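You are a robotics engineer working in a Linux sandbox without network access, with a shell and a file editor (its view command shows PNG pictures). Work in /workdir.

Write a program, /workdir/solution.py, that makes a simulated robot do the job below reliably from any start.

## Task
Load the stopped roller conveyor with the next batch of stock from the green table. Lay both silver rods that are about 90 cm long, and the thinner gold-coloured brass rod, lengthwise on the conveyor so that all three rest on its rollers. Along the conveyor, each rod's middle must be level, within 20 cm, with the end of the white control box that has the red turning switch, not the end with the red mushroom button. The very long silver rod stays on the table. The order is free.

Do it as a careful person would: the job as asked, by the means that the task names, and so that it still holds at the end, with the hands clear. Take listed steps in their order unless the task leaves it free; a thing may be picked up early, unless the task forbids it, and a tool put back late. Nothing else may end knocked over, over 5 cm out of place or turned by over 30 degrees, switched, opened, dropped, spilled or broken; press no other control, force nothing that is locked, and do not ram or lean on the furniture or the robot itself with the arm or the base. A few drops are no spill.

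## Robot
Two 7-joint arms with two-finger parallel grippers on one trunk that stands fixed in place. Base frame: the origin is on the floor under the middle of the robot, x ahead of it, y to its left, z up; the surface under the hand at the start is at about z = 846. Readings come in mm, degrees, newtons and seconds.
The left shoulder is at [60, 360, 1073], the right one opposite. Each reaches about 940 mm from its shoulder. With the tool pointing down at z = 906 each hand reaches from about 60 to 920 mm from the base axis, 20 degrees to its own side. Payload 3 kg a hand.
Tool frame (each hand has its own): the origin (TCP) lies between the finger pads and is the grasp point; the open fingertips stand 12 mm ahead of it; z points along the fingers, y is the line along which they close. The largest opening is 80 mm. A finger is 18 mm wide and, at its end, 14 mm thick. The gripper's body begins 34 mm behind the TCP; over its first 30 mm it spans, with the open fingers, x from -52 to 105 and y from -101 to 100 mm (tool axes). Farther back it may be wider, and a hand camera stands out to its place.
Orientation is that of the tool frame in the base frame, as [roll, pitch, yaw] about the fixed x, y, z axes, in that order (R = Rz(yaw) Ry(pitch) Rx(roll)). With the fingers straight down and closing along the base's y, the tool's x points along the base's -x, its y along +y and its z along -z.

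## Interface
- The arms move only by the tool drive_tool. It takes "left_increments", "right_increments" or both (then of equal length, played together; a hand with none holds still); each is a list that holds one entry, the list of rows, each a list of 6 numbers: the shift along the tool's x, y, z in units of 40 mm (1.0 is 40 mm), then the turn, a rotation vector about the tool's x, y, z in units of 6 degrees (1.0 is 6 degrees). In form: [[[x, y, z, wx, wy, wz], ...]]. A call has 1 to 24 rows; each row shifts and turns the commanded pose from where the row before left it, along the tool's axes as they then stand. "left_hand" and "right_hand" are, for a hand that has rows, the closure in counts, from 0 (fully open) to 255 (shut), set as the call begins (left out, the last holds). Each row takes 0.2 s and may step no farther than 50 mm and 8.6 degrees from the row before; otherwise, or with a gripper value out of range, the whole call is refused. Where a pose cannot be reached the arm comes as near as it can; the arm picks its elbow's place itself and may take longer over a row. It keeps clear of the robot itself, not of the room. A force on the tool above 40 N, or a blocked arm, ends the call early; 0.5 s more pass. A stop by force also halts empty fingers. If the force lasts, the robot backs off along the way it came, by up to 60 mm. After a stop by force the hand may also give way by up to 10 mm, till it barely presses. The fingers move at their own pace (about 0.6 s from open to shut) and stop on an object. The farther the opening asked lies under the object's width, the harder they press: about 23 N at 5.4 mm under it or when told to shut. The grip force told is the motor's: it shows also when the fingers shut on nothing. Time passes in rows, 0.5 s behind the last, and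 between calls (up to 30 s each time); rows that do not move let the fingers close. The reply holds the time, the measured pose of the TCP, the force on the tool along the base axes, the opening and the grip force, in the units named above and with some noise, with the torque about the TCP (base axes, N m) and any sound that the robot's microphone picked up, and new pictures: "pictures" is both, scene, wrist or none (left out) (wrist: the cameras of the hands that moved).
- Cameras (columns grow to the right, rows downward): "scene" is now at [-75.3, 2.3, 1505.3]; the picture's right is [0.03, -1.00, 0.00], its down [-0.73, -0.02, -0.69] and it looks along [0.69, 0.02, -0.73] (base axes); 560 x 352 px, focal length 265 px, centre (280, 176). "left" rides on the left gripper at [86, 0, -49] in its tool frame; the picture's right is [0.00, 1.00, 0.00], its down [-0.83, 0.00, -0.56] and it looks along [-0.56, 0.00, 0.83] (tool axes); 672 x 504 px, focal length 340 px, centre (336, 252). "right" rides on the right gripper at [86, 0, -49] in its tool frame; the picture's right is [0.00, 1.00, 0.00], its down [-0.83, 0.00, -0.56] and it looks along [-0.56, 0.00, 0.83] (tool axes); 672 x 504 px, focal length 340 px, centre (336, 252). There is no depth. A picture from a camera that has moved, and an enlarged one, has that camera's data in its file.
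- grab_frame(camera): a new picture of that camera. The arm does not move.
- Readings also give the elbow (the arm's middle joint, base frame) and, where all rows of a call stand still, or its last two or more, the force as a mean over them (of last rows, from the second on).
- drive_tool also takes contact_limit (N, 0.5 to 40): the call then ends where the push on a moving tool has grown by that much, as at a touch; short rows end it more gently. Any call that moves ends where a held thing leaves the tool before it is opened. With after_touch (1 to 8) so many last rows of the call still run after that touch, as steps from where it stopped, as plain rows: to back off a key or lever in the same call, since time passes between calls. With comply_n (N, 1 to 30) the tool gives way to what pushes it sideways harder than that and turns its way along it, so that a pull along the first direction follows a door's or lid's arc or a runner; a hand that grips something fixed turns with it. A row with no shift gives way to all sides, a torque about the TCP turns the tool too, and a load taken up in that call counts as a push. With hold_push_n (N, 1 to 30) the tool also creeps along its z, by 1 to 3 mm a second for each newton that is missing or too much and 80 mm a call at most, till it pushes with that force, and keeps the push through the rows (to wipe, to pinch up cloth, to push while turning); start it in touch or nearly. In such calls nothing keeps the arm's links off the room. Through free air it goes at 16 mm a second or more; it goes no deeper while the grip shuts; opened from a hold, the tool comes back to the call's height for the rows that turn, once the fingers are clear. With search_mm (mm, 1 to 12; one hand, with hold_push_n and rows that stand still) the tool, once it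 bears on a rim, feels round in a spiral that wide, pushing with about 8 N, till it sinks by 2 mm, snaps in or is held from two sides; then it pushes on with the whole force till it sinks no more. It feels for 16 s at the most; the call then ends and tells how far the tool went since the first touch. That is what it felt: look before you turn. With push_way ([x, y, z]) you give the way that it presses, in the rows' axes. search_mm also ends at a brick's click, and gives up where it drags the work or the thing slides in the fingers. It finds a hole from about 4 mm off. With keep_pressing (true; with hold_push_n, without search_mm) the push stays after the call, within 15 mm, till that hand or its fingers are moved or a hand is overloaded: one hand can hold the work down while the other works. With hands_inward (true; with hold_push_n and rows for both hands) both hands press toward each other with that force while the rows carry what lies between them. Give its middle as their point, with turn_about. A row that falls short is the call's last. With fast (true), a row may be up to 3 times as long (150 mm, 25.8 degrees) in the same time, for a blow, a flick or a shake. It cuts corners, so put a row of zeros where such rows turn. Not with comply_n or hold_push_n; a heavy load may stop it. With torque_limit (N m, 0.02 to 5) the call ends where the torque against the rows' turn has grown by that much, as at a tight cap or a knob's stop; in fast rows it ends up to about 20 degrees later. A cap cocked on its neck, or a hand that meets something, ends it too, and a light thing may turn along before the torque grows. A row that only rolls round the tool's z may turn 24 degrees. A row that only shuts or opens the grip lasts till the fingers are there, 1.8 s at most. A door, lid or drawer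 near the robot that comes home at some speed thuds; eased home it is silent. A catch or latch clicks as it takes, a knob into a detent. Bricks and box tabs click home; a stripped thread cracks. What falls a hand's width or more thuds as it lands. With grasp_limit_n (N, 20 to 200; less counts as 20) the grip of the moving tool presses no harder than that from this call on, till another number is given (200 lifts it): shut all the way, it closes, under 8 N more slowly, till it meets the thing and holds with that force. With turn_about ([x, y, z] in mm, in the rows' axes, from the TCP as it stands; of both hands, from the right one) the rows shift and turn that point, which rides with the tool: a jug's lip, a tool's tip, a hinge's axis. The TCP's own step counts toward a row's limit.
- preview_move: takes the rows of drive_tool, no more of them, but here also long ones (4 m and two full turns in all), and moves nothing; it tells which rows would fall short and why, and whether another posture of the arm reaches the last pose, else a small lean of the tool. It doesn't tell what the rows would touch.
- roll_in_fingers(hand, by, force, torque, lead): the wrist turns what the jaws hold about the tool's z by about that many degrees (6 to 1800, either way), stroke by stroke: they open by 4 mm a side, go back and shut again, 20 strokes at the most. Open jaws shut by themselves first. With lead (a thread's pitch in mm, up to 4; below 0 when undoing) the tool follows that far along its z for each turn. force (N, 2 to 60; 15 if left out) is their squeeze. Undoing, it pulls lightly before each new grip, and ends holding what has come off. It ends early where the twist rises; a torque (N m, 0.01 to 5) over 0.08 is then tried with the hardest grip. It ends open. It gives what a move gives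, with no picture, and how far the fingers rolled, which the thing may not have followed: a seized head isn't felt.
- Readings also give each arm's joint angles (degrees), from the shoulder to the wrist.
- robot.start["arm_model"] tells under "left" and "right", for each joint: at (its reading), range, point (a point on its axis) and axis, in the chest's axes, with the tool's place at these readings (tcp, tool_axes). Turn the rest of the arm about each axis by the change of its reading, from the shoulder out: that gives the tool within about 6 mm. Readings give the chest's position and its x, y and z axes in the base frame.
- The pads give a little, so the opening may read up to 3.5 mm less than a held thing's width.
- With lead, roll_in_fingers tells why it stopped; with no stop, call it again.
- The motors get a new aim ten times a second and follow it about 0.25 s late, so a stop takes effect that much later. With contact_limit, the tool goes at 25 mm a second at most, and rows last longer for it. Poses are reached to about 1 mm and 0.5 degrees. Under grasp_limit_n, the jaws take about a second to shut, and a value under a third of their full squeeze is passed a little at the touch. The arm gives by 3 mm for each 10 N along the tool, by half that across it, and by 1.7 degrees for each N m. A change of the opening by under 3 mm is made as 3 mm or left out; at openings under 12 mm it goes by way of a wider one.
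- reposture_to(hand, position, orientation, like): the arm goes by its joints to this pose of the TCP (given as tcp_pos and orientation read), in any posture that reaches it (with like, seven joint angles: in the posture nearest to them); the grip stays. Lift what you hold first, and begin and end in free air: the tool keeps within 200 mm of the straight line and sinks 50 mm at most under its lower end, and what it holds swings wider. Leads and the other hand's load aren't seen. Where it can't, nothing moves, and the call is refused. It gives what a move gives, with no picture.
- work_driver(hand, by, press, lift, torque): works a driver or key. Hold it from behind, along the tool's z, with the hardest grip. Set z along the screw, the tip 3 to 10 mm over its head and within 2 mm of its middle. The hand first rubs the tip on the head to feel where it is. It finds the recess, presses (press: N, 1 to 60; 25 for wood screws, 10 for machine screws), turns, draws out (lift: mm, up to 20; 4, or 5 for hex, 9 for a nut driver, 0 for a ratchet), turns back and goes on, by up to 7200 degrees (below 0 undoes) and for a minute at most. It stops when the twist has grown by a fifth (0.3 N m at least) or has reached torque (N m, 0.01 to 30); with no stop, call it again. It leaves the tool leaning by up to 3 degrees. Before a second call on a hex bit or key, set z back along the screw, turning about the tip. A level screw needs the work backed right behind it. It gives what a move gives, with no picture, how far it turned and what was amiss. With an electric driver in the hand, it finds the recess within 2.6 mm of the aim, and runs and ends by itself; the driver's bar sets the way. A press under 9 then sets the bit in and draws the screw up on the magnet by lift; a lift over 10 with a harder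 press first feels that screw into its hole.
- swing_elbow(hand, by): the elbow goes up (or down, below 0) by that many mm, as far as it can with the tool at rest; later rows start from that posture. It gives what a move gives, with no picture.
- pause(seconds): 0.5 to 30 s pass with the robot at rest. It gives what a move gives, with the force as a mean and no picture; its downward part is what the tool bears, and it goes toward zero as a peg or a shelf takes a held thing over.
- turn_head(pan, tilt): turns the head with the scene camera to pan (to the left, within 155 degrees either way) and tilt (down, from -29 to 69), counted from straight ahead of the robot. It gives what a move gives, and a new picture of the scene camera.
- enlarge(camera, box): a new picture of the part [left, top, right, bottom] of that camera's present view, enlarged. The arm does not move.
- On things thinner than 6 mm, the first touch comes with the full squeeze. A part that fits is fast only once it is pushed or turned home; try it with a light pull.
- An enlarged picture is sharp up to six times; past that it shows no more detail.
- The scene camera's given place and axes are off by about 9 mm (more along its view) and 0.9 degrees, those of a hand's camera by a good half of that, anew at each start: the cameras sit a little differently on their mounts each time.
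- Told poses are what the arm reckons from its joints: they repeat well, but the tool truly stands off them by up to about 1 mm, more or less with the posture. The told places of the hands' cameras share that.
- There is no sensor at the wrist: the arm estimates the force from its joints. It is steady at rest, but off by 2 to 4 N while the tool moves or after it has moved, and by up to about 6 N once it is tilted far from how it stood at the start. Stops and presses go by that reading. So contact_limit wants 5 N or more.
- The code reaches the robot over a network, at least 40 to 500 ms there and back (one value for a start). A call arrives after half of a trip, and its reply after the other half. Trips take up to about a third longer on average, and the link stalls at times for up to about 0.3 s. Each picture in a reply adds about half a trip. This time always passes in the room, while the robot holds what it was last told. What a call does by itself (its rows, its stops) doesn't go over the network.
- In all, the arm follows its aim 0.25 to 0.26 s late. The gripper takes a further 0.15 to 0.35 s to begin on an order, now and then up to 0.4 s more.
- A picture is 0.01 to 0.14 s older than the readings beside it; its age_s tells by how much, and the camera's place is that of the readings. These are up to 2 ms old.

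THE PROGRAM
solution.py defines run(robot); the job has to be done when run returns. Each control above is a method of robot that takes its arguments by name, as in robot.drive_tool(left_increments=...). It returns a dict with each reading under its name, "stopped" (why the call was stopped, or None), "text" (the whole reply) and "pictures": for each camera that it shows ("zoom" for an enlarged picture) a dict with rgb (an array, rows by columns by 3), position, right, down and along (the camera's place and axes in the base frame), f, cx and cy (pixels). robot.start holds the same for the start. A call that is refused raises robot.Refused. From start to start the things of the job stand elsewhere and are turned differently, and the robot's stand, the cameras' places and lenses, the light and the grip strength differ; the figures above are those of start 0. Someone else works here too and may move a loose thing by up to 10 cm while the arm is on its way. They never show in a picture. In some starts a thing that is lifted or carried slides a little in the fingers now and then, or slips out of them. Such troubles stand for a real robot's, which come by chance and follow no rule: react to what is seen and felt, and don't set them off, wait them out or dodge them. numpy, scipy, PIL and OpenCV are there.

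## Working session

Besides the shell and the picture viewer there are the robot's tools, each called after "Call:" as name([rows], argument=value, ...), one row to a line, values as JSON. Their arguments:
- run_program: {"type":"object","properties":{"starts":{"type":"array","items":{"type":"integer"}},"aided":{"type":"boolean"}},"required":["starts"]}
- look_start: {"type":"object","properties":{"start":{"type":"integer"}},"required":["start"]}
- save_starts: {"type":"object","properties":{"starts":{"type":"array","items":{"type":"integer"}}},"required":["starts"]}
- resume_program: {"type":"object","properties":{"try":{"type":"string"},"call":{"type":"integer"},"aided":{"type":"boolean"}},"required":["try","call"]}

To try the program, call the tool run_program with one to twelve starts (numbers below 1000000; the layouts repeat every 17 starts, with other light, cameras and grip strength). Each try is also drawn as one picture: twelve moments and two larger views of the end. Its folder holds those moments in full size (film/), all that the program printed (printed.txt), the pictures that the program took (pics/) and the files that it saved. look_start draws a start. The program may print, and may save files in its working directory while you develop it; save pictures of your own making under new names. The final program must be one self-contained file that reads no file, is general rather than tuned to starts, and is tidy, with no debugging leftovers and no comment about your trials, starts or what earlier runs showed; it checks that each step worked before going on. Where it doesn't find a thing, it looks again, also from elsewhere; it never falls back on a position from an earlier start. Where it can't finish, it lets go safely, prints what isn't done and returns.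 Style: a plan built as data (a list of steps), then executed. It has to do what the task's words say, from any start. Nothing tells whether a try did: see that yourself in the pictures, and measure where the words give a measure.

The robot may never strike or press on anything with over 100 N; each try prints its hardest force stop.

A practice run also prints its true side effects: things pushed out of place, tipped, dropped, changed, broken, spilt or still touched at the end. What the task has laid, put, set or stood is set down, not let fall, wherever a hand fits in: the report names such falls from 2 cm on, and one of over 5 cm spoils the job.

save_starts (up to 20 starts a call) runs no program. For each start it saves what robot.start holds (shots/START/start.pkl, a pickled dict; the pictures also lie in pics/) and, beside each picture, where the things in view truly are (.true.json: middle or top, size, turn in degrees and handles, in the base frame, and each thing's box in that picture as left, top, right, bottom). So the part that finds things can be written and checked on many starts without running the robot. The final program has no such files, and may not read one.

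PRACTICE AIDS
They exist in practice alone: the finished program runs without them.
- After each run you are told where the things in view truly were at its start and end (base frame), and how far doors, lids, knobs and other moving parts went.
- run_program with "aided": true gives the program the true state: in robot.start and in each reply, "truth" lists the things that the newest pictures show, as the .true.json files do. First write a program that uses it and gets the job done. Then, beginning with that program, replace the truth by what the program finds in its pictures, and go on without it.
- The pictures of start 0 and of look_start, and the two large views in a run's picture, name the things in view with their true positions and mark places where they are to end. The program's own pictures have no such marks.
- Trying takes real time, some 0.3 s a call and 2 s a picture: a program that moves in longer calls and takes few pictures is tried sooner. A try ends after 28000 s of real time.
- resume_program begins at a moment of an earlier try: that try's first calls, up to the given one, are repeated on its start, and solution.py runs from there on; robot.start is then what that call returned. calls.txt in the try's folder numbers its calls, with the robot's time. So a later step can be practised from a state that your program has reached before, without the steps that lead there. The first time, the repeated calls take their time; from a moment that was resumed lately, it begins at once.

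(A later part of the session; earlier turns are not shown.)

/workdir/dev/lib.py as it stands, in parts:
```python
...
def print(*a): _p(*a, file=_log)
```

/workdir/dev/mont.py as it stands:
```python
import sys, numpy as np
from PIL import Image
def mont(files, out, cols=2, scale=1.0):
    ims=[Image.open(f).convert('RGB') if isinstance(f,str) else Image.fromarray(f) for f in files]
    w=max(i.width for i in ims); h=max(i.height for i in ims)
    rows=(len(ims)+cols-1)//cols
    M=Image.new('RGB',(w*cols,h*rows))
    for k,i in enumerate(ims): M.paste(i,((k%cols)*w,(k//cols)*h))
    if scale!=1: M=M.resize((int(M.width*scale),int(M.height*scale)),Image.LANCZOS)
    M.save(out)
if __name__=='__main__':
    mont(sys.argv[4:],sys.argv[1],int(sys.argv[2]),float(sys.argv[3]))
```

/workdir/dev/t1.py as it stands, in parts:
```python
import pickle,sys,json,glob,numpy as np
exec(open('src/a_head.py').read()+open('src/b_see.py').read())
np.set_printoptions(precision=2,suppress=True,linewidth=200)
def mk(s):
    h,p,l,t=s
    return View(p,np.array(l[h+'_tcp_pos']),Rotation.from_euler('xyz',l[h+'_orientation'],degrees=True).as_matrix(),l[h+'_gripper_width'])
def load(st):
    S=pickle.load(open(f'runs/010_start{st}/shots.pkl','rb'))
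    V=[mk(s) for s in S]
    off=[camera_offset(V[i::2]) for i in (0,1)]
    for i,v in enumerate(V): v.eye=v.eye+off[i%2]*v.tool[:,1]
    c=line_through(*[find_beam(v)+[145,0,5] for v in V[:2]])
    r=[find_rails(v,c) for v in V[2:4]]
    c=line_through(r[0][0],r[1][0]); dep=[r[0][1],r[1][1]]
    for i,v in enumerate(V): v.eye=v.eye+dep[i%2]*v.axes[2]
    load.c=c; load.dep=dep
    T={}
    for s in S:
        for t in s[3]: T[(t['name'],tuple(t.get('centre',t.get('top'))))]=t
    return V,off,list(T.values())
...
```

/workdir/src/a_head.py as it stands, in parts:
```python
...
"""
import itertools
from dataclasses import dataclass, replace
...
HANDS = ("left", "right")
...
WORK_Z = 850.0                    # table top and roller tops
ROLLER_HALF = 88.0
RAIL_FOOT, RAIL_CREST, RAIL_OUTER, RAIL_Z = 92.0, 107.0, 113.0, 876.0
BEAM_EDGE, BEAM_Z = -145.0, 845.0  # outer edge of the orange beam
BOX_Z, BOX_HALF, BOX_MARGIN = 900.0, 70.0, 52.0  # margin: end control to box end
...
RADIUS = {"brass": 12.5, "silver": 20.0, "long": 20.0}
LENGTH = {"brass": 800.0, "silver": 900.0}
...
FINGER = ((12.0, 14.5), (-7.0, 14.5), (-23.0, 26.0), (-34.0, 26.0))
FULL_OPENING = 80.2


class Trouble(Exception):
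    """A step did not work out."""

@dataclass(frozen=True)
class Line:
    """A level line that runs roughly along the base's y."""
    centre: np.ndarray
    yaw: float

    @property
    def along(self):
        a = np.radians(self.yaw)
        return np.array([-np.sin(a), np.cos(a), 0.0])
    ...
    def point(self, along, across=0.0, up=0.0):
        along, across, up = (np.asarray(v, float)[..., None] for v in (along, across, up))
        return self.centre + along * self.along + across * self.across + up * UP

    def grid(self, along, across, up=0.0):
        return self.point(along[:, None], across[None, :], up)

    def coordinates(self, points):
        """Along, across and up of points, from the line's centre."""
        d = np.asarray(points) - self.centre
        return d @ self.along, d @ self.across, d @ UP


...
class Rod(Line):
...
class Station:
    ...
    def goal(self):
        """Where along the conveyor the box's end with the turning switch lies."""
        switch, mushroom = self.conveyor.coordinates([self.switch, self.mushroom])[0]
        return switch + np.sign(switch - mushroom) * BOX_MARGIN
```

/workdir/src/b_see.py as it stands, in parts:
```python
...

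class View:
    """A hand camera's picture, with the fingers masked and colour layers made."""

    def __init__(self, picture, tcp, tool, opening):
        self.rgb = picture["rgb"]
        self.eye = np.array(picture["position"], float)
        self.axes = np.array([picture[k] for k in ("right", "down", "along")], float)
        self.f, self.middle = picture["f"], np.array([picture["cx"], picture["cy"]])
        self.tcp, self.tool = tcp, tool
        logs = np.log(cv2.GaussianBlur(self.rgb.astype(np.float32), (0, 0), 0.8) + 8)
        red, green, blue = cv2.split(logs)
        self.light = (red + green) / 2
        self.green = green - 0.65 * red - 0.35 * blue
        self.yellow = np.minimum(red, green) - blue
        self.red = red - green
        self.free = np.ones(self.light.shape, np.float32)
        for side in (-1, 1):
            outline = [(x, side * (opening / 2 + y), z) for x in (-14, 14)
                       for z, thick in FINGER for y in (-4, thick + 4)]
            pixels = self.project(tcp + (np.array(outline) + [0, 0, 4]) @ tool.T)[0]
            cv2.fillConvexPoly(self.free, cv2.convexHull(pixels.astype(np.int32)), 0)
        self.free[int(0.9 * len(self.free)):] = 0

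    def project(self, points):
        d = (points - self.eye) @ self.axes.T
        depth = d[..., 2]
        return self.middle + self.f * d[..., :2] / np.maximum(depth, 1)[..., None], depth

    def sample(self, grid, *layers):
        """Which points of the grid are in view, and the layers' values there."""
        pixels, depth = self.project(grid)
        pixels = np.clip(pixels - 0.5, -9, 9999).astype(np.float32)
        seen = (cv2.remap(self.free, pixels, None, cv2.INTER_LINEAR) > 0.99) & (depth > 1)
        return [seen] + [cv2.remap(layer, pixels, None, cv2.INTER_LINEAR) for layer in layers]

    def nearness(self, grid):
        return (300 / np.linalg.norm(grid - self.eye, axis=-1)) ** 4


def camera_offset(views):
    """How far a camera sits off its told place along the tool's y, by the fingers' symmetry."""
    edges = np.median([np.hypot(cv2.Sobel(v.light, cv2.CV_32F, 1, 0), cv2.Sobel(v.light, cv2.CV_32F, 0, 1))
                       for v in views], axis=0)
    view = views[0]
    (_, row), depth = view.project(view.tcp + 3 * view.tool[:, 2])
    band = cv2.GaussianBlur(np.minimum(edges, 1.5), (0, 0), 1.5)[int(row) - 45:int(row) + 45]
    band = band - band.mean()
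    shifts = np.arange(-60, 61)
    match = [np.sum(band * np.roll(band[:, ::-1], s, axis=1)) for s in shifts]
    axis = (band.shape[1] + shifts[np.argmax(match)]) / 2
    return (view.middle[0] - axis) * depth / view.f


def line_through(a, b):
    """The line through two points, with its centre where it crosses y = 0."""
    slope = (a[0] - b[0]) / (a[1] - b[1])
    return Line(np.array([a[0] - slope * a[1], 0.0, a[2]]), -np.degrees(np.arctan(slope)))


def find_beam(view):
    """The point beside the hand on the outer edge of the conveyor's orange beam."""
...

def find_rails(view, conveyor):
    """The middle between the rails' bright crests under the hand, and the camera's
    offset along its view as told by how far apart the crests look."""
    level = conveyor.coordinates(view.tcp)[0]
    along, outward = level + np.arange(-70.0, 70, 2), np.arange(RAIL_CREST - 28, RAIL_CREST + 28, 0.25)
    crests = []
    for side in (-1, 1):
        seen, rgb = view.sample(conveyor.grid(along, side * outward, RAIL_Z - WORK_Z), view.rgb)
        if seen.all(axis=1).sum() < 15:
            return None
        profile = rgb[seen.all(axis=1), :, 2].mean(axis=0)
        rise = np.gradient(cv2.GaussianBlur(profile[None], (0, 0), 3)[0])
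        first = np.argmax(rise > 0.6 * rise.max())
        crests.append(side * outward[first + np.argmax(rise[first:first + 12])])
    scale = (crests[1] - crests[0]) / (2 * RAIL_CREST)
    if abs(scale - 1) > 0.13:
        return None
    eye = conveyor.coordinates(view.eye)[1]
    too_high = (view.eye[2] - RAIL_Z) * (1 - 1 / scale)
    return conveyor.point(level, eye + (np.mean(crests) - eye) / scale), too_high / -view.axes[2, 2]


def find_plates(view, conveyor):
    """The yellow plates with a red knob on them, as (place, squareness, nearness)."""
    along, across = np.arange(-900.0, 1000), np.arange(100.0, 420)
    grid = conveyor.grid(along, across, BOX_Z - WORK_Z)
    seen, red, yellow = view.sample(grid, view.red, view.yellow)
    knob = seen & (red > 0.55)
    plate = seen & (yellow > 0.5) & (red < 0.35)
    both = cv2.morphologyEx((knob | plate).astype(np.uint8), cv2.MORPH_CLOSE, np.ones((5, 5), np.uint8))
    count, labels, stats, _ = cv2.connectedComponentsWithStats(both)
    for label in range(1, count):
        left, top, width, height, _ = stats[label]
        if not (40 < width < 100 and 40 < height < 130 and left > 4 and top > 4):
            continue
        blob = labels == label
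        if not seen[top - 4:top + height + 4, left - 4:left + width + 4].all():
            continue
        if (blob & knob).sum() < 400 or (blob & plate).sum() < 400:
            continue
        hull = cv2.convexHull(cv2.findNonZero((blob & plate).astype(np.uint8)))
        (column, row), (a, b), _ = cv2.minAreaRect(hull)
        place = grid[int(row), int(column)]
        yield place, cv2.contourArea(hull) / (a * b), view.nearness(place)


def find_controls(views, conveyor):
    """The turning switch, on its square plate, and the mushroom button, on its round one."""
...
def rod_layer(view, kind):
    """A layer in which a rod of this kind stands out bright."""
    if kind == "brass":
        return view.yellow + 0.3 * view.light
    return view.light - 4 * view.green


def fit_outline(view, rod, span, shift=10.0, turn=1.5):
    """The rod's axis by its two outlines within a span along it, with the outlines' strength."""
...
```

```bash
cd /workdir && sed -i 's/= 92.0, 107.0, 113.0, 876.0/= 92.0, 106.0, 113.0, 876.0/' src/a_head.py && python3 - <<'E'
s=open('src/b_see.py').read()
a=s.index('def find_rails'); b=s.index('def find_plates')
s=s[:a]+'''def find_rails(view, conveyor, along):
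    """The middle between the rails' bright crests over a stretch of the conveyor, and
    the camera's offset along its view as told by how far apart the crests look."""
    outward, crests = np.arange(RAIL_CREST - 28, RAIL_CREST + 28, 0.25), []
    sides = [view.sample(conveyor.grid(along, s * outward, RAIL_Z - WORK_Z), view.rgb) for s in (-1, 1)]
    rows = sides[0][0].all(axis=1) & sides[1][0].all(axis=1)
    if rows.sum() < 10:
        return None
    for side, (_, rgb) in zip((-1, 1), sides):
        rise = np.gradient(cv2.GaussianBlur(rgb[rows, :, 2].mean(axis=0)[None], (0, 0), 3)[0])
        first = np.argmax(rise > 0.6 * rise.max())
        crests.append(side * outward[first + np.argmax(rise[first:first + 12])])
    scale = (crests[1] - crests[0]) / (2 * RAIL_CREST)
    if abs(scale - 1) > 0.13:
        return None
    eye = conveyor.coordinates(view.eye)[1]
    middle = conveyor.point(along[rows].mean(), eye + (np.mean(crests) - eye) / scale, RAIL_Z - WORK_Z)
    return middle, (view.eye[2] - RAIL_Z) * (1 - 1 / scale) / -view.axes[2, 2]


def calibrate(looks, rough):
    """The conveyor's centre line and each camera's true mount, from views along the rails.

    The fingers pin a camera down at the TCP. What is left is a small turn about the TCP,
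    which shows as a sideways error that grows with the distance from it."""
    sideways = {hand: camera_offset(views) for hand, views in looks.items()}
    equations, values, depths = [], [], {hand: [] for hand in HANDS}
    for index, hand in enumerate(HANDS):
        for view in looks[hand]:
            view = view.remounted(Mount(sideways[hand]))
            level, _, height = rough.coordinates(view.eye)
            ahead = np.sign(view.axes[2] @ rough.along)
            for start in (0.1, 0.4, 0.7):
                found = find_rails(view, rough, level + ahead * height * np.linspace(start, start + 0.25, 30))
                if found is None:
                    continue
                along, across, _ = rough.coordinates(found[0])
                turns = np.zeros((2, 2))
                turns[index] = -np.cross(view.tool.T[[0, 2]], found[0] - view.tcp) @ rough.across
                equations.append([1, along, *turns.ravel()])
                values.append(across)
                depths[hand].append(found[1])
    if min(len(d) for d in depths.values()) < 4:
        return None
    prior = np.c_[np.zeros((4, 2)), 50 * np.eye(4)]
    equations, values = np.r_[equations, prior], np.r_[values, np.zeros(4)]
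    weight = np.ones(len(values))
    for _ in range(6):
        solution = np.linalg.lstsq(equations * weight[:, None], values * weight, rcond=None)[0]
        weight = 1 / np.hypot(1, equations @ solution - values)
    calibrate.res = (equations @ solution - values); calibrate.depths = depths
    mounts = {hand: Mount(sideways[hand], np.median(depths[hand]), (about_x, 0.0, about_z))
              for hand, (about_x, about_z) in zip(HANDS, solution[2:].reshape(2, 2))}
    return line_through(*rough.point([300, -300], solution[0] + solution[1] * np.array([300, -300]))), mounts


'''+s[b:]
s=s.replace('''class View:''','''@dataclass(frozen=True)
class Mount:
    """How a hand camera truly sits: shifted sideways and along its view, turned about the TCP."""
    sideways: float = 0.0
    depth: float = 0.0
    turn: tuple = (0.0, 0.0, 0.0)


class View:''')
s=s.replace('''    def project(self''','''    def remounted(self, mount):
        view = copy.copy(self)
        turn = Rotation.from_rotvec(self.tool @ mount.turn)
        eye = self.eye + mount.sideways * self.tool[:, 1] + mount.depth * self.axes[2]
        view.eye, view.axes = self.tcp + turn.apply(eye - self.tcp), turn.apply(self.axes)
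        return view

    def project(self''')
open('src/b_see.py','w').write(s)
h=open('src/a_head.py').read().replace('import itertools','import copy\nimport itertools'); open('src/a_head.py','w').write(h)
t=open('dev/t1.py').read()
a=t.index("    off=[camera"); b=t.index("    T={}")
t=t[:a]+'''    c=line_through(*[find_beam(v)+[145,0,5] for v in V[:2]])
    c,M=calibrate({'left':V[0:4:2],'right':V[1:4:2]},c)
    V=[v.remounted(M[HANDS[i%2]]) for i,v in enumerate(V)]
    load.c=c; off=[M[h].sideways for h in HANDS]; load.dep=[M[h].depth for h in HANDS]; load.M=M
'''+t[b:]
t+="    print('  ',[np.degrees(load.M[h].turn) for h in HANDS],calibrate.res,[np.array(d) for d in calibrate.depths.values()])\n"
open('dev/t1.py','w').write(t)
E
python3 dev/t1.py; python3 dev/t3.py | tail -24 | cut -c1-112
```

```text
13 off [ 3.77 -4.35] dep [-4.16 -1.19] [-0.83  1.51] [np.float64(-145.6), np.float64(-142.1)]
   [669.39 202.91 900.   668.78 548.91 900.  ] [[670.0, 195.0, 911.0], [670.0, 535.0, 927.0]]
   [array([-0.27,  0.  , -0.55]), array([ 0.2 ,  0.  , -0.01])] [-0.05  0.03  0.03 -0.08  0.06  0.07  0.12 -0.02  0.09 -0.04 -0.08 -0.13 -0.24 -0.48  0.17 -0.01] [array([-3.8 , -4.66, -6.38, -3.09, -3.66, -4.52]), array([-2.11, -1.69, -1.26, -1.12, -1.12, -1.12])]
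5 off [-0.68 -1.08] dep [ 8.89 -4.08] [-0.94 -0.52] [np.float64(-145.3), np.float64(-145.0)]
   [619.15 147.16 900.   618.86 494.16 900.  ] [[620.0, 485.0, 927.0], [620.0, 145.0, 911.0]]
   [array([-0.52,  0.  , -0.29]), array([ 0.07,  0.  , -0.26])] [ 0.08 -0.04  0.11 -0.04 -0.03 -0.03  0.05  0.07 -0.04 -0.   -0.04 -0.08 -0.46 -0.25  0.06 -0.23] [array([9.  , 9.  , 8.2 , 9.28, 8.77, 8.26]), array([-4.24, -4.24, -4.67, -3.35, -3.64, -3.92])]
8 off [-0.13  1.9 ] dep [-13.75  -0.14] [ 1.43 -0.72] [np.float64(-142.0), np.float64(-145.5)]
   [621.77  96.16 900.   620.26 443.16 900.  ] [[620.0, 435.0, 927.0], [620.0, 95.0, 911.0]]
   [array([-0.22,  0.  ,  0.45]), array([0.18, 0.  , 0.16])] [  0.18   0.17  -0.11  -0.09  -0.17 -13.21   0.04  -0.14   0.04   0.02   0.02   0.12  -0.2    0.39   0.16   0.14] [array([-13.86, -14.76, -15.67, -13.33, -13.64,  23.86]), array([-0.42,  0.  ,  0.83, -0.84, -0.28,  0.  ])]
16 off [ 0.   -2.69] dep [10.05 -6.96] [ 1.06 -0.06] [np.float64(-142.7), np.float64(-144.8)]
   [620.95 199.56 900.   620.73 546.56 900.  ] [[620.0, 195.0, 911.0], [620.0, 535.0, 927.0]]
   [array([0.04, 0.  , 0.11]), array([0.37, 0.  , 0.5 ])] [ 0.07  0.01 -0.05 -0.07 -0.02  0.02  0.01  0.03  0.05 -0.03 -0.12  0.09  0.04  0.1   0.32  0.44] [array([ 9.39,  9.79,  9.39, 10.31, 10.31, 10.31]), array([-7.68, -6.81, -5.94, -7.4 , -7.1 , -6.23])]
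11 off [6.36 4.23] dep [ 6.43 -4.02] [-4.8  -0.67] [np.float64(-149.8), np.float64(-144.4)]
   [564.11 140.59 900.   566.25 486.62 900.  ] [[570.0, 485.0, 927.0], [570.0, 145.0, 911.0]]
   [array([ 0.13,  0.  , -0.25]), array([ 0.28,  0.  , -0.68])] [-0.09 -0.28 19.4   0.08  0.19  0.2   0.3   0.23 -7.25 -0.17 -0.28 -0.09  0.11 -0.22  0.25 -0.59] [array([  6.17,   8.18, -29.49,   5.65,   6.7 ,   6.96]), array([-4.69, -3.82, 16.06, -4.8 , -4.22, -3.08])]
29 off [-3.37  0.  ] dep [ 2.   -3.87] [-1.06  0.61] [np.float64(-145.3), np.float64(-143.1)]
   [618.94 249.65 900.   617.81 589.65 900.  ] [[620.0, 245.0, 911.0], [620.0, 585.0, 927.0]]
   [array([-0.06,  0.  ,  0.1 ]), array([ 0.37,  0.  , -0.48])] [-0.02 -0.03 -0.05  0.05  0.06  0.08  0.24  0.09 -0.05 -0.12 -0.07 -0.17 -0.05  0.09  0.32 -0.42] [array([2.07, 1.66, 1.25, 2.47, 2.2 , 1.93]), array([-4.66, -3.8 , -2.95, -4.5 , -3.93, -3.64])]
13 6   91:  -1.5  0.30 0.53  -9 |  190:  -1.5  0.00 0.77   4 |  251:  -2.9  0.00 0.46 -10 |  251:  -2.9  0.00 0.
13 8  -17:  -1.4  0.45 0.49 -47 |   92:  -1.5  0.15 0.49  -5 |  191:  -1.8  0.00 0.73   0 |  252:  -2.7  0.00 0.
13 9  -20:   0.7  0.30 0.52 -42 |   89:   1.1  0.15 0.52  -3 |  188:   2.1  0.15 0.70   5 |  249:   1.1  0.15 0.
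13 7  -20:   1.7  0.30 0.52 -42 |  188:   1.8  0.15 0.66   5 |  249:   1.3  0.15 0.45 -12 |  249:   1.3  0.15 0.
5 6   89:  -1.4  0.45 0.55  -1 |  179:  -0.6  0.00 0.60   2 |  254:  -1.6 -0.15 0.40  -8 |  254:  -1.6 -0.15 0.4
5 8  -16:  -2.2  0.30 0.48 -46 |   90:   0.2  0.45 0.49  -5 |  180:  -0.9  0.00 0.59   2 |  255:  -1.9  0.00 0.3
5 9  -17:  -1.4  0.30 0.54 -47 |   89:   1.8  0.45 0.48  -4 |  179:   0.3  0.00 0.61   0 |  254:  -0.4  0.00 0.4
5 7  -17:  -0.0  0.15 0.54 -42 |  179:  -0.1  0.00 0.58   3 |  254:  -0.7  0.00 0.41 -10 |  254:  -0.7  0.00 0.4
8 6   94:   2.2 -0.30 0.63   3 |  160:   0.5  0.15 0.52  -5 |  254:   2.6 -0.30 0.42  -8 |  254:   2.6 -0.30 0.4
8 8   95:   2.1 -0.30 0.55   1 |  161:   2.3  0.15 0.53  -4 |  255:   2.5 -0.30 0.42  -9 |  255:   2.5 -0.30 0.4
8 9   13:  -1.7 -0.15 0.58 -37 |   96:  -0.5 -0.30 0.61   0 |  162:   0.3  0.15 0.59  -4 |  256:  -1.8 -0.45 0.4
8 7   12:  -1.1 -0.15 0.53 -46 |   95:  -0.2 -0.30 0.61   5 |  161:   1.8  0.15 0.59   0 |  255:  -1.9 -0.45 0.4
16 6   93:   1.0 -0.15 0.50   0 |  178:   1.9 -0.15 0.59   2 |  253:   1.6  0.00 0.40  -7 |  253:   1.6  0.00 0.
16 8  -21:  -0.9  0.30 0.47 -45 |   93:   1.5 -0.15 0.45  -0 |  178:   2.3 -0.15 0.58   3 |  253:   2.1  0.00 0.
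16 9  -22:  -1.5  0.30 0.51 -49 |   92:   0.6 -0.15 0.49   2 |  177:   1.2 -0.30 0.59   3 |  252:   0.2 -0.45 0.
16 7  -22:  -0.1  0.45 0.51 -51 |  252:   0.4 -0.45 0.40 -14 |  252:   0.4 -0.45 0.40 -14
11 6   88:  -4.6  0.45 0.62  -1 |  173:  -4.6  0.60 0.69  -1 |  248:  -5.6  0.75 0.45 -11 |  248:  -5.6  0.75 0.
11 8  -59:  -4.0  0.15 0.48 -41 |   89:  -5.1  0.45 0.55  -2 |  174:  -5.1  0.60 0.66   1 |  249:  -6.1  0.75 0.
11 9  -51:  -0.1  0.45 0.53 -45 |   97:  -0.4  0.30 0.57   2 |  182:   0.2  0.30 0.66   3 |  257:  -0.2  0.15 0.
11 7  -50:  -0.5  0.45 0.54 -48 |   98:  -0.9  0.30 0.55   6 |  183:   0.0  0.15 0.59   5 |  258:  -0.2  0.15 0.
29 6  -41:   1.1  0.15 0.49 -27 |   97:  -0.9  0.15 0.54  -2 |  182:  -0.5  0.15 0.64   0 |  257:  -1.4  0.15 0.
29 8  -40:   0.4 -0.15 0.52 -33 |   98:  -0.6  0.15 0.51  -2 |  183:  -0.5  0.15 0.63  -0 |  258:  -1.1  0.15 0.
29 9  -45:   1.1 -0.15 0.55 -47 |   93:   0.7  0.00 0.56  -1 |  178:   1.4  0.00 0.65   2 |  253:   0.4 -0.15 0.
29 7  -44:   0.1 -0.15 0.54 -46 |  254:   0.5  0.00 0.46 -13 |  254:   0.5  0.00 0.46 -13
```

```bash
cd /workdir && sed -i 's/shifts = np.arange(-60, 61)/shifts = np.arange(-120, 121)/' src/b_see.py && python3 dev/t1.py | grep off && python3 - <<'E'
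import sys; sys.path.insert(0,'dev')
from t1 import *
for st in (13,5,8,16,11,29):
    S=pickle.load(open(f'runs/010_start{st}/shots.pkl','rb'))
    V=[mk(s) for s in S]
    for h in (0,1): print(st,h,np.array([camera_offset([v]) for v in V[h::2]]+[camera_offset(V[h::2])]))
E
```

```text
13 off [ 3.77 -4.35] dep [-4.16 -1.19] [-0.83  1.51] [np.float64(-145.6), np.float64(-142.1)]
5 off [-0.68 -1.08] dep [ 8.89 -4.08] [-0.94 -0.52] [np.float64(-145.3), np.float64(-145.0)]
8 off [-0.13  1.9 ] dep [-13.75  -0.14] [ 1.43 -0.72] [np.float64(-142.0), np.float64(-145.5)]
16 off [ 0.   -2.69] dep [10.05 -6.96] [ 1.06 -0.06] [np.float64(-142.7), np.float64(-144.8)]
11 off [6.36 4.23] dep [ 6.43 -4.02] [-4.8  -0.67] [np.float64(-149.8), np.float64(-144.4)]
29 off [-3.37  0.  ] dep [ 2.   -3.87] [-1.06  0.61] [np.float64(-145.3), np.float64(-143.1)]
13 0 [-11.86   3.78   8.68   1.22  -3.1    3.77]
13 1 [-4.35 -4.22 11.79 -6.79 -7.58 -4.35]
5 0 [ 2.03 -0.54 -0.68 -4.08 -3.78 -0.68]
5 1 [ -0.94  -0.95 -16.22  -1.08  -5.92  -1.08]
8 0 [-0.13 -0.26  8.86  0.   -0.13 -0.13]
8 1 [  1.9    1.89 -14.91  -0.95  -7.14   1.9 ]
16 0 [ 0.14 -0.13 10.01  0.   16.21  0.  ]
16 1 [-2.56 -2.83  7.81 -7.16 -2.56 -2.69]
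11 0 [ 6.63 11.19 11.77  7.57 -2.71 11.1 ]
11 1 [-13.1    4.22  11.26   0.95   1.36   4.09]
29 0 [-3.23 -3.24  9.3  -3.5  -3.52 -3.37]
29 1 [  0.     0.14 -16.13   0.     0.14   0.  ]
```

```bash
cd /workdir && python3 - <<'E'
s=open('src/b_see.py').read()
a=s.index('def camera_offset'); b=s.index('def line_through')
s=s[:a]+'''def camera_offset(views):
    """How far a camera sits off its told place along the tool's y, by the fingers' symmetry."""
    step = 0.2
    ys, zs = np.meshgrid(np.arange(-75, 75.1, step), np.arange(-16, 20, step))
    face = np.stack([np.full_like(ys, 9), ys, zs], axis=-1)
    edges = []
    for view in views:
        light = view.sample(view.tcp + face @ view.tool.T, view.light)[1]
        edges.append(np.hypot(*np.gradient(light, step)))
    lasting = cv2.GaussianBlur(np.minimum(np.min(edges, axis=0), 0.5), (0, 0), 2)
    lasting -= lasting.mean()
    shifts = np.arange(-180, 181)
    match = [np.sum(lasting * np.roll(lasting[:, ::-1], s, axis=1)) for s in shifts]
    camera_offset.im = lasting; camera_offset.match = np.array(match)
    return -shifts[np.argmax(match)] * step / 2


'''+s[b:]
open('src/b_see.py','w').write(s)
E
python3 - <<'E'
import sys; sys.path.insert(0,'dev')
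from t1 import *
from mont import mont
o=[]
for st in (13,5,8,16,11,29):
    S=pickle.load(open(f'runs/010_start{st}/shots.pkl','rb'))
    V=[mk(s) for s in S]
    for h in (0,1):
        W=V[h::2]
        print(st,h,np.array([camera_offset(c) for c in itertools.combinations(W,2)]+[camera_offset(W),camera_offset(W[:2])]))
        o.append(np.dstack([np.clip(camera_offset.im*600+30,0,255).astype('u1')]*3))
mont(o,'pics/a.png',2,.7)
E
python3 dev/t1.py | grep off
```

```text
13 0 [ 3.9  3.9 -5.   3.9  3.8  3.7  3.8  0.9  1.  -2.7  3.9  3.9]
13 1 [ -3.3  -3.1  -3.3  -3.2  -3.2  -3.5  -3.3 -17.7  -3.   -5.9  -3.3  -3.3]
5 0 [-0.9 -1.  -3.9 -3.7 -0.9 -0.8 -0.8 -0.9 -0.9 -3.7 -0.9 -0.9]
5 1 [-1.5 -1.5 -1.5 -1.5 -1.5 -1.4 -1.5 -1.4 -1.4 -1.3 -1.5 -1.5]
8 0 [-0.4 -0.3 -0.3 -0.3 -0.4 -0.5 -0.4 -0.3 -0.3 -0.3 -0.4 -0.4]
8 1 [ 2.6  2.6  2.7  2.6  2.4  2.5  2.4  2.5  2.4 -4.2  2.6  2.6]
16 0 [-0.4 -0.4 -0.3 -0.5 -0.4 -0.3 -0.5 -0.3 -0.5 -4.4 -0.3 -0.4]
16 1 [14.2 -1.7 -1.6 -1.6 -1.8 -1.8 -1.8  5.8  5.7 -6.3 -1.8 14.2]
11 0 [10.1 10.1  2.1 -3.9 10.1 10.1 -1.4 10.  10.1 -2.3 10.2 10.1]
11 1 [ 3.9 10.5  3.7  3.7  3.9  3.8  3.7 10.4  3.8  0.9  3.8  3.9]
29 0 [-3.2 -3.  -3.  -3.2 -3.  -3.1 -3.2 -0.2 -3.1 -3.3 -3.1 -3.2]
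29 1 [ 1.   0.8  1.   0.7  0.7  0.9  0.7  0.7  0.5 -4.7  0.7  1. ]
13 off [ 3.9 -3.3] dep [-4.16 -1.33] [-0.53  0.23] [np.float64(-145.0), np.float64(-143.8)]
5 off [-0.9 -1.5] dep [ 8.89 -4.08] [-1.21  0.03] [np.float64(-145.7), np.float64(-144.2)]
8 off [-0.4  2.6] dep [-13.98  -0.14] [ 1.23 -1.63] [np.float64(-142.1), np.float64(-146.7)]
16 off [-0.4 14.2] dep [ 9.72 -7.17] [  4.92 -21.01] [np.float64(-132.6), np.float64(-172.8)]
11 off [10.1  3.9] dep [ 6.44 -3.81] [-0.71 -0.74] [np.float64(-144.8), np.float64(-145.4)]
29 off [-3.2  1. ] dep [ 2.14 -3.87] [-0.87 -0.53] [np.float64(-144.9), np.float64(-144.5)]
```

View /workdir/pics/a.png

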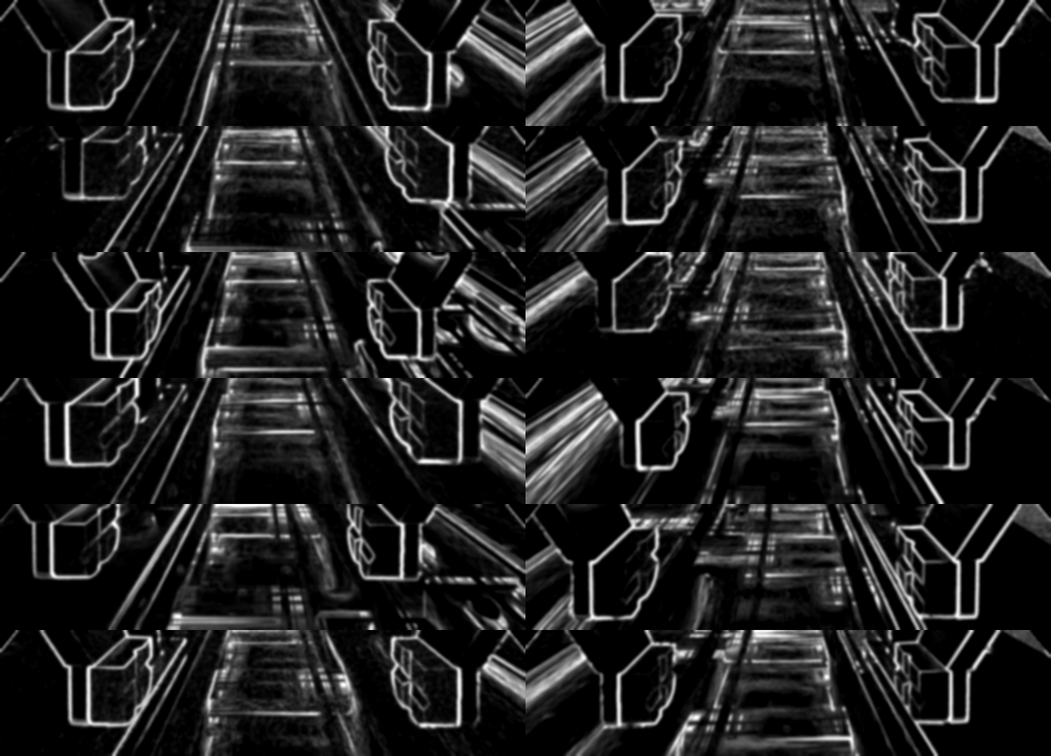

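```bash
cd /workdir && python3 - <<'E'
s=open('src/b_see.py').read()
a=s.index("        self.free = np.ones"); b=s.index("    def remounted")
s=s[:a]+'''        self.opening = opening
        self.mask_fingers()

    def mask_fingers(self):
        self.free = np.ones(self.light.shape, np.float32)
        self.free[int(0.9 * len(self.free)):] = 0
        for side in (-1, 1):
            outline = [(x, side * (self.opening / 2 + y), z + 6) for x in (-14, 16)
                       for z, thick in FINGER for y in (-4, thick + 5)]
            pixels = self.project(self.tcp + np.array(outline) @ self.tool.T)[0]
            cv2.fillConvexPoly(self.free, cv2.convexHull(pixels.astype(np.int32)), 0)

'''+s[b:]
s=s.replace("turn.apply(self.axes)\n","turn.apply(self.axes)\n        view.mask_fingers()\n")
s=s.replace("def calibrate(looks, rough):","def calibrate(looks, sideways, rough):").replace("    sideways = {hand: camera_offset(views) for hand, views in looks.items()}\n","")
s=s.replace("    lasting -= lasting.mean()\n","    lasting -= cv2.GaussianBlur(lasting, (0, 0), 12)\n")
s+='''

def strip_contrast(view, kind, grid, step):
    """Where the grid is in view, and how much a rod-wide strip along it outshines its sides."""
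    seen, layer = view.sample(grid, rod_layer(view, kind))
    core, reach = int(0.7 * RADIUS[kind] / step), int((RADIUS[kind] + 5) / step)
    side = cv2.erode(cv2.blur(layer, (1, 3)), np.ones((1, 2 * int(5 / step) + 1), np.uint8))
    contrast = cv2.blur(layer, (2 * core + 1, 1)) - np.maximum(np.roll(side, reach, 1), np.roll(side, -reach, 1))
    seen = cv2.erode(seen.astype(np.uint8), np.ones((1, 2 * reach + 1), np.uint8)) > 0
    return seen, np.clip(contrast, 0, 1.2)


def strip_map(views, kind, grid, step):
    """The strip contrast of all views, merged in favour of the nearest; and what is in view."""
    total, weights = np.zeros(grid.shape[:2]), np.zeros(grid.shape[:2])
    for view in views:
        seen, contrast = strip_contrast(view, kind, grid, step)
        weight = seen * view.nearness(grid)
        total += weight * contrast
        weights += weight
    return (total / np.maximum(weights, 1e-9)).astype(np.float32), weights > 0


def best_run(gain):
    """The column and the first and last row of the run with the greatest sum, and that sum."""
    total = np.cumsum(gain, axis=0)
    rise = total - np.minimum.accumulate(total, axis=0)
    last, column = np.unravel_index(np.argmax(rise), rise.shape)
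    return rise[last, column], column, np.argmin(total[:last + 1, column]) + 1, last


def find_rods(views, station):
    """All rods on the table and on the conveyor. What is not 80 or 90 cm long counts as long."""
    conveyor, rods = station.conveyor, []
    along, across = np.arange(-1200.0, 1100, 5), np.arange(-140.0, 660, 2)
    columns, rows = np.meshgrid(np.arange(len(across), dtype=np.float32), np.arange(len(along), dtype=np.float32))
    for kind in ("brass", "silver"):
        grid = conveyor.grid(along, across, RADIUS[kind])
        gain = strip_map(views, kind, grid, 2)[0] - STRIP_CONTRAST
        gain[:, np.abs(np.abs(across) - RAIL_CREST) < 14] = -0.1
        gain[station.box_distance(grid) < 6] = -STRIP_CONTRAST
        find_rods.maps[kind] = gain.copy()
        while True:
            for rod in rods:
                s, t, _ = rod.coordinates(grid)
                gain[(np.abs(s) < rod.length / 2 + 20) & (np.abs(t) < rod.radius + 12)] = -STRIP_CONTRAST
            runs = []
            for slope in np.tan(np.radians(np.arange(-30, 30.1, 0.5))):
                slanted = columns + np.float32(slope / 2) * along[:, None].astype(np.float32)
                runs.append((*best_run(cv2.remap(gain, slanted, rows, cv2.INTER_LINEAR, borderValue=-1)), slope))
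            score, column, first, last, slope = max(runs)
            if score < 35:
                break
            ends = along[[first, last]]
            ends = conveyor.point(ends, across[column] + slope * ends, RADIUS[kind])
            rod = Rod(ends.mean(axis=0), line_through(*ends).yaw, kind, np.linalg.norm(ends[1] - ends[0]))
            find_rods.log.append((kind, round(score), round(rod.length)))
            rods.append(refine_rod(views, rod))
    return tuple(rod if abs(rod.length - LENGTH[rod.kind]) < 60 else replace(rod, kind="long") for rod in rods)


def refine_rod(views, rod):
    """The rod with its axis fitted to its outlines in the views that see it from near."""
    points, weights = [], []
    for view in views:
        level, _, height = rod.coordinates(view.eye)
        ahead = np.sign(view.axes[2] @ rod.along)
        span = np.clip(level + ahead * height * np.array([0.0, 0.9]), 20 - rod.length / 2, rod.length / 2 - 20)
        if np.ptp(span) > 120 and abs(rod.coordinates(view.eye)[1]) < height:
            fitted, strength = fit_outline(view, rod, span, shift=7)
            if strength > 0.25:
                points += list(fitted.point(span))
                weights += [np.sqrt(view.nearness(fitted.point(span.mean())))] * 2
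    if not points:
        return rod
    along, across, _ = rod.coordinates(points)
    slope, offset = np.polyfit(along, across, 1, w=weights)
    return replace(rod, centre=rod.point(0, offset), yaw=rod.yaw - np.degrees(slope))
find_rods.maps = {}; find_rods.log = []
'''
open('src/b_see.py','w').write(s)
h=open('src/a_head.py').read()
h=h.replace('''* BOX_MARGIN

''','''* BOX_MARGIN

    def box_distance(self, points):
        """The level distance of points from the control box, below zero inside it."""
        along, across, _ = self.conveyor.coordinates(points)
        ends, sides, _ = self.conveyor.coordinates([self.switch, self.mushroom])
        return np.maximum(np.abs(along - ends.mean()) - np.ptp(ends) / 2 - BOX_MARGIN,
                          np.abs(across - sides.mean()) - BOX_HALF)

''').replace("FULL_OPENING = 80.2\n","FULL_OPENING = 80.2\n\nSTRIP_CONTRAST = 0.4              # least log brightness by which a rod outshines its sides\n")
open('src/a_head.py','w').write(h)
t=open('dev/t1.py').read().replace("calibrate({'left':V[0:4:2],'right':V[1:4:2]},c)","calibrate({'left':V[0:4:2],'right':V[1:4:2]},{'left':camera_offset(V[::2]),'right':camera_offset(V[1::2])},c)")
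open('dev/t1.py','w').write(t)
E
cat > dev/t5.py <<'E'
import sys,time; sys.path.insert(0,'dev')
from t1 import *
from mont import mont
o=[]
for st in (13,5,8,16,11,29):
    V,off,T=load(st); c=load.c
    cx=[t for t in T if t['name']=='roller conveyor'][0]['top'][0]
    t0=time.time()
    s=Station(c,*find_controls(V[4:],c),())
    find_rods.log=[]
    R=find_rods(V[4:]+V[:2],s)
    print(st,c.point([250,-250])[:,0]-cx,'%.1fs'%(time.time()-t0),find_rods.log)
    for r in R:
        t=min([t for t in T if 'rod' in t['name']],key=lambda t:abs(r.coordinates(t['centre'])[1]))
        print('   ',r.kind,r.centre,'%.2f %.0f'%(r.yaw,r.length),'|',t['name'],r.centre-t['centre'],t['yaw'])
    o.append(np.clip(np.dstack([find_rods.maps['silver'],find_rods.maps['brass'],0*find_rods.maps['brass']-.4])*200+80,0,255).astype('u1'))
mont(o,'pics/a.png',3,1)
E
python3 dev/t5.py
```

```text
13 [-0.56  0.23] 2.8s [('brass', 72, 805), ('brass', 67, 855), ('silver', 141, 925), ('silver', 105, 1810), ('silver', 80, 905)]
    brass [ 671.08 -362.19  862.5 ] 0.24 805 | brass rod [0.08 2.81 0.5 ] 0.0
    brass [347.21   2.3  862.5 ] 0.08 855 | brass rod [-323.79  367.3     0.5 ] 0.0
    silver [878.58  83.16 870.  ] -0.98 925 | short silver rod [-0.42 -2.84  0.  ] -1.0
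    long [ 938.9  -114.28  870.  ] 0.06 1810 | long silver rod [-1.1  35.72  0.  ] 0.0
    silver [779.14 142.98 870.  ] 0.05 905 | short silver rod [-0.86  2.98  0.  ] 0.0
5 [-1.14 -0.03] 2.8s [('brass', 48, 800), ('brass', 47, 845), ('silver', 116, 905), ('silver', 81, 1795), ('silver', 79, 896)]
    brass [ 619.09 -364.54  862.5 ] 1.34 800 | brass rod [0.09 2.46 0.5 ] -179.0
    brass [301.57  -2.77 862.5 ] 0.07 845 | brass rod [-317.43  364.23    0.5 ] -179.0
    silver [814.53  93.37 870.  ] 0.10 905 | short silver rod [-0.47  3.37  0.  ] 0.0
    long [ 889.04 -116.47  870.  ] 0.10 1795 | long silver rod [-0.96 83.53  0.  ] 0.0
    silver [724.15 163.3  870.  ] -2.52 896 | short silver rod [-0.85  3.3   0.  ] 177.0
8 [ 1.39 -1.66] 2.8s [('brass', 68, 806), ('brass', 46, 860), ('silver', 124, 1810), ('silver', 119, 880), ('silver', 93, 885)]
    brass [ 644.83 -553.83  862.5 ] -3.03 806 | brass rod [-2.17  6.17  0.5 ] -3.0
    long [302.04   5.75 862.5 ] -0.43 860 | brass rod [-344.96  565.75    0.5 ] -3.0
    long [ 889.33 -112.84  870.  ] -0.41 1810 | long silver rod [ -0.67 137.16   0.  ] 0.0
    silver [731.49  43.13 870.  ] -0.49 880 | short silver rod [1.49 3.13 0.  ] 0.0
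    silver [796.72 -34.84 870.  ] 0.92 885 | short silver rod [0.72 5.16 0.  ] -179.0
16 [ 0.94 -1.11] 2.8s [('brass', 53, 791), ('brass', 48, 850), ('silver', 117, 900), ('silver', 100, 1800), ('silver', 84, 895)]
    brass [ 615.67 -265.81  862.5 ] -9.87 791 | brass rod [-0.33  5.19  0.5 ] 170.0
    brass [302.06  -4.5  862.5 ] -0.27 850 | brass rod [-313.94  266.5     0.5 ] 170.0
    silver [816.55 143.4  870.  ] -0.15 900 | short silver rod [1.55 3.4  0.  ] 0.0
    long [ 890.16 -121.91  870.  ] -0.23 1800 | long silver rod [ 0.16 28.09  0.  ] 0.0
    silver [730.63 146.25 870.  ] -0.11 895 | short silver rod [0.63 6.25 0.  ] 0.0
11 [-0.56 -0.88] 2.7s [('brass', 77, 797), ('silver', 140, 1800), ('silver', 136, 895), ('silver', 117, 890), ('silver', 61, 850)]
    brass [ 531.  -387.6  862.5] -4.19 797 | brass rod [-1.  -2.6  0.5] -4.0
    long [ 838.85 -115.29  870.  ] 0.04 1800 | long silver rod [-1.15 84.71  0.  ] 0.0
    silver [764.62  87.25 870.  ] 0.01 895 | short silver rod [-0.38 -2.75  0.  ] 0.0
    silver [679.48  84.81 870.  ] 0.01 890 | short silver rod [-0.52 -5.19  0.  ] 0.0
    silver [254.27  -4.92 870.  ] -0.04 850 | brass rod [-277.73  380.08    8.  ] -4.0
29 [-0.73 -0.18] 2.6s [('brass', 66, 804), ('brass', 47, 855), ('silver', 144, 1800), ('silver', 131, 905), ('silver', 105, 895)]
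    brass [ 591.93 -224.87  862.5 ] 5.72 804 | brass rod [-0.07  3.13  0.5 ] 6.0
    brass [301.68  -2.63 862.5 ] 0.04 855 | brass rod [-290.32  225.37    0.5 ] 6.0
    long [ 889.2  -114.49  870.  ] -0.01 1800 | long silver rod [ -0.8  -14.49   0.  ] 0.0
    silver [815.14 192.93 870.  ] 0.01 905 | short silver rod [0.14 2.93 0.  ] 0.0
    silver [729.64 197.84 870.  ] 0.02 895 | short silver rod [-0.36  7.84  0.  ] 0.0
```

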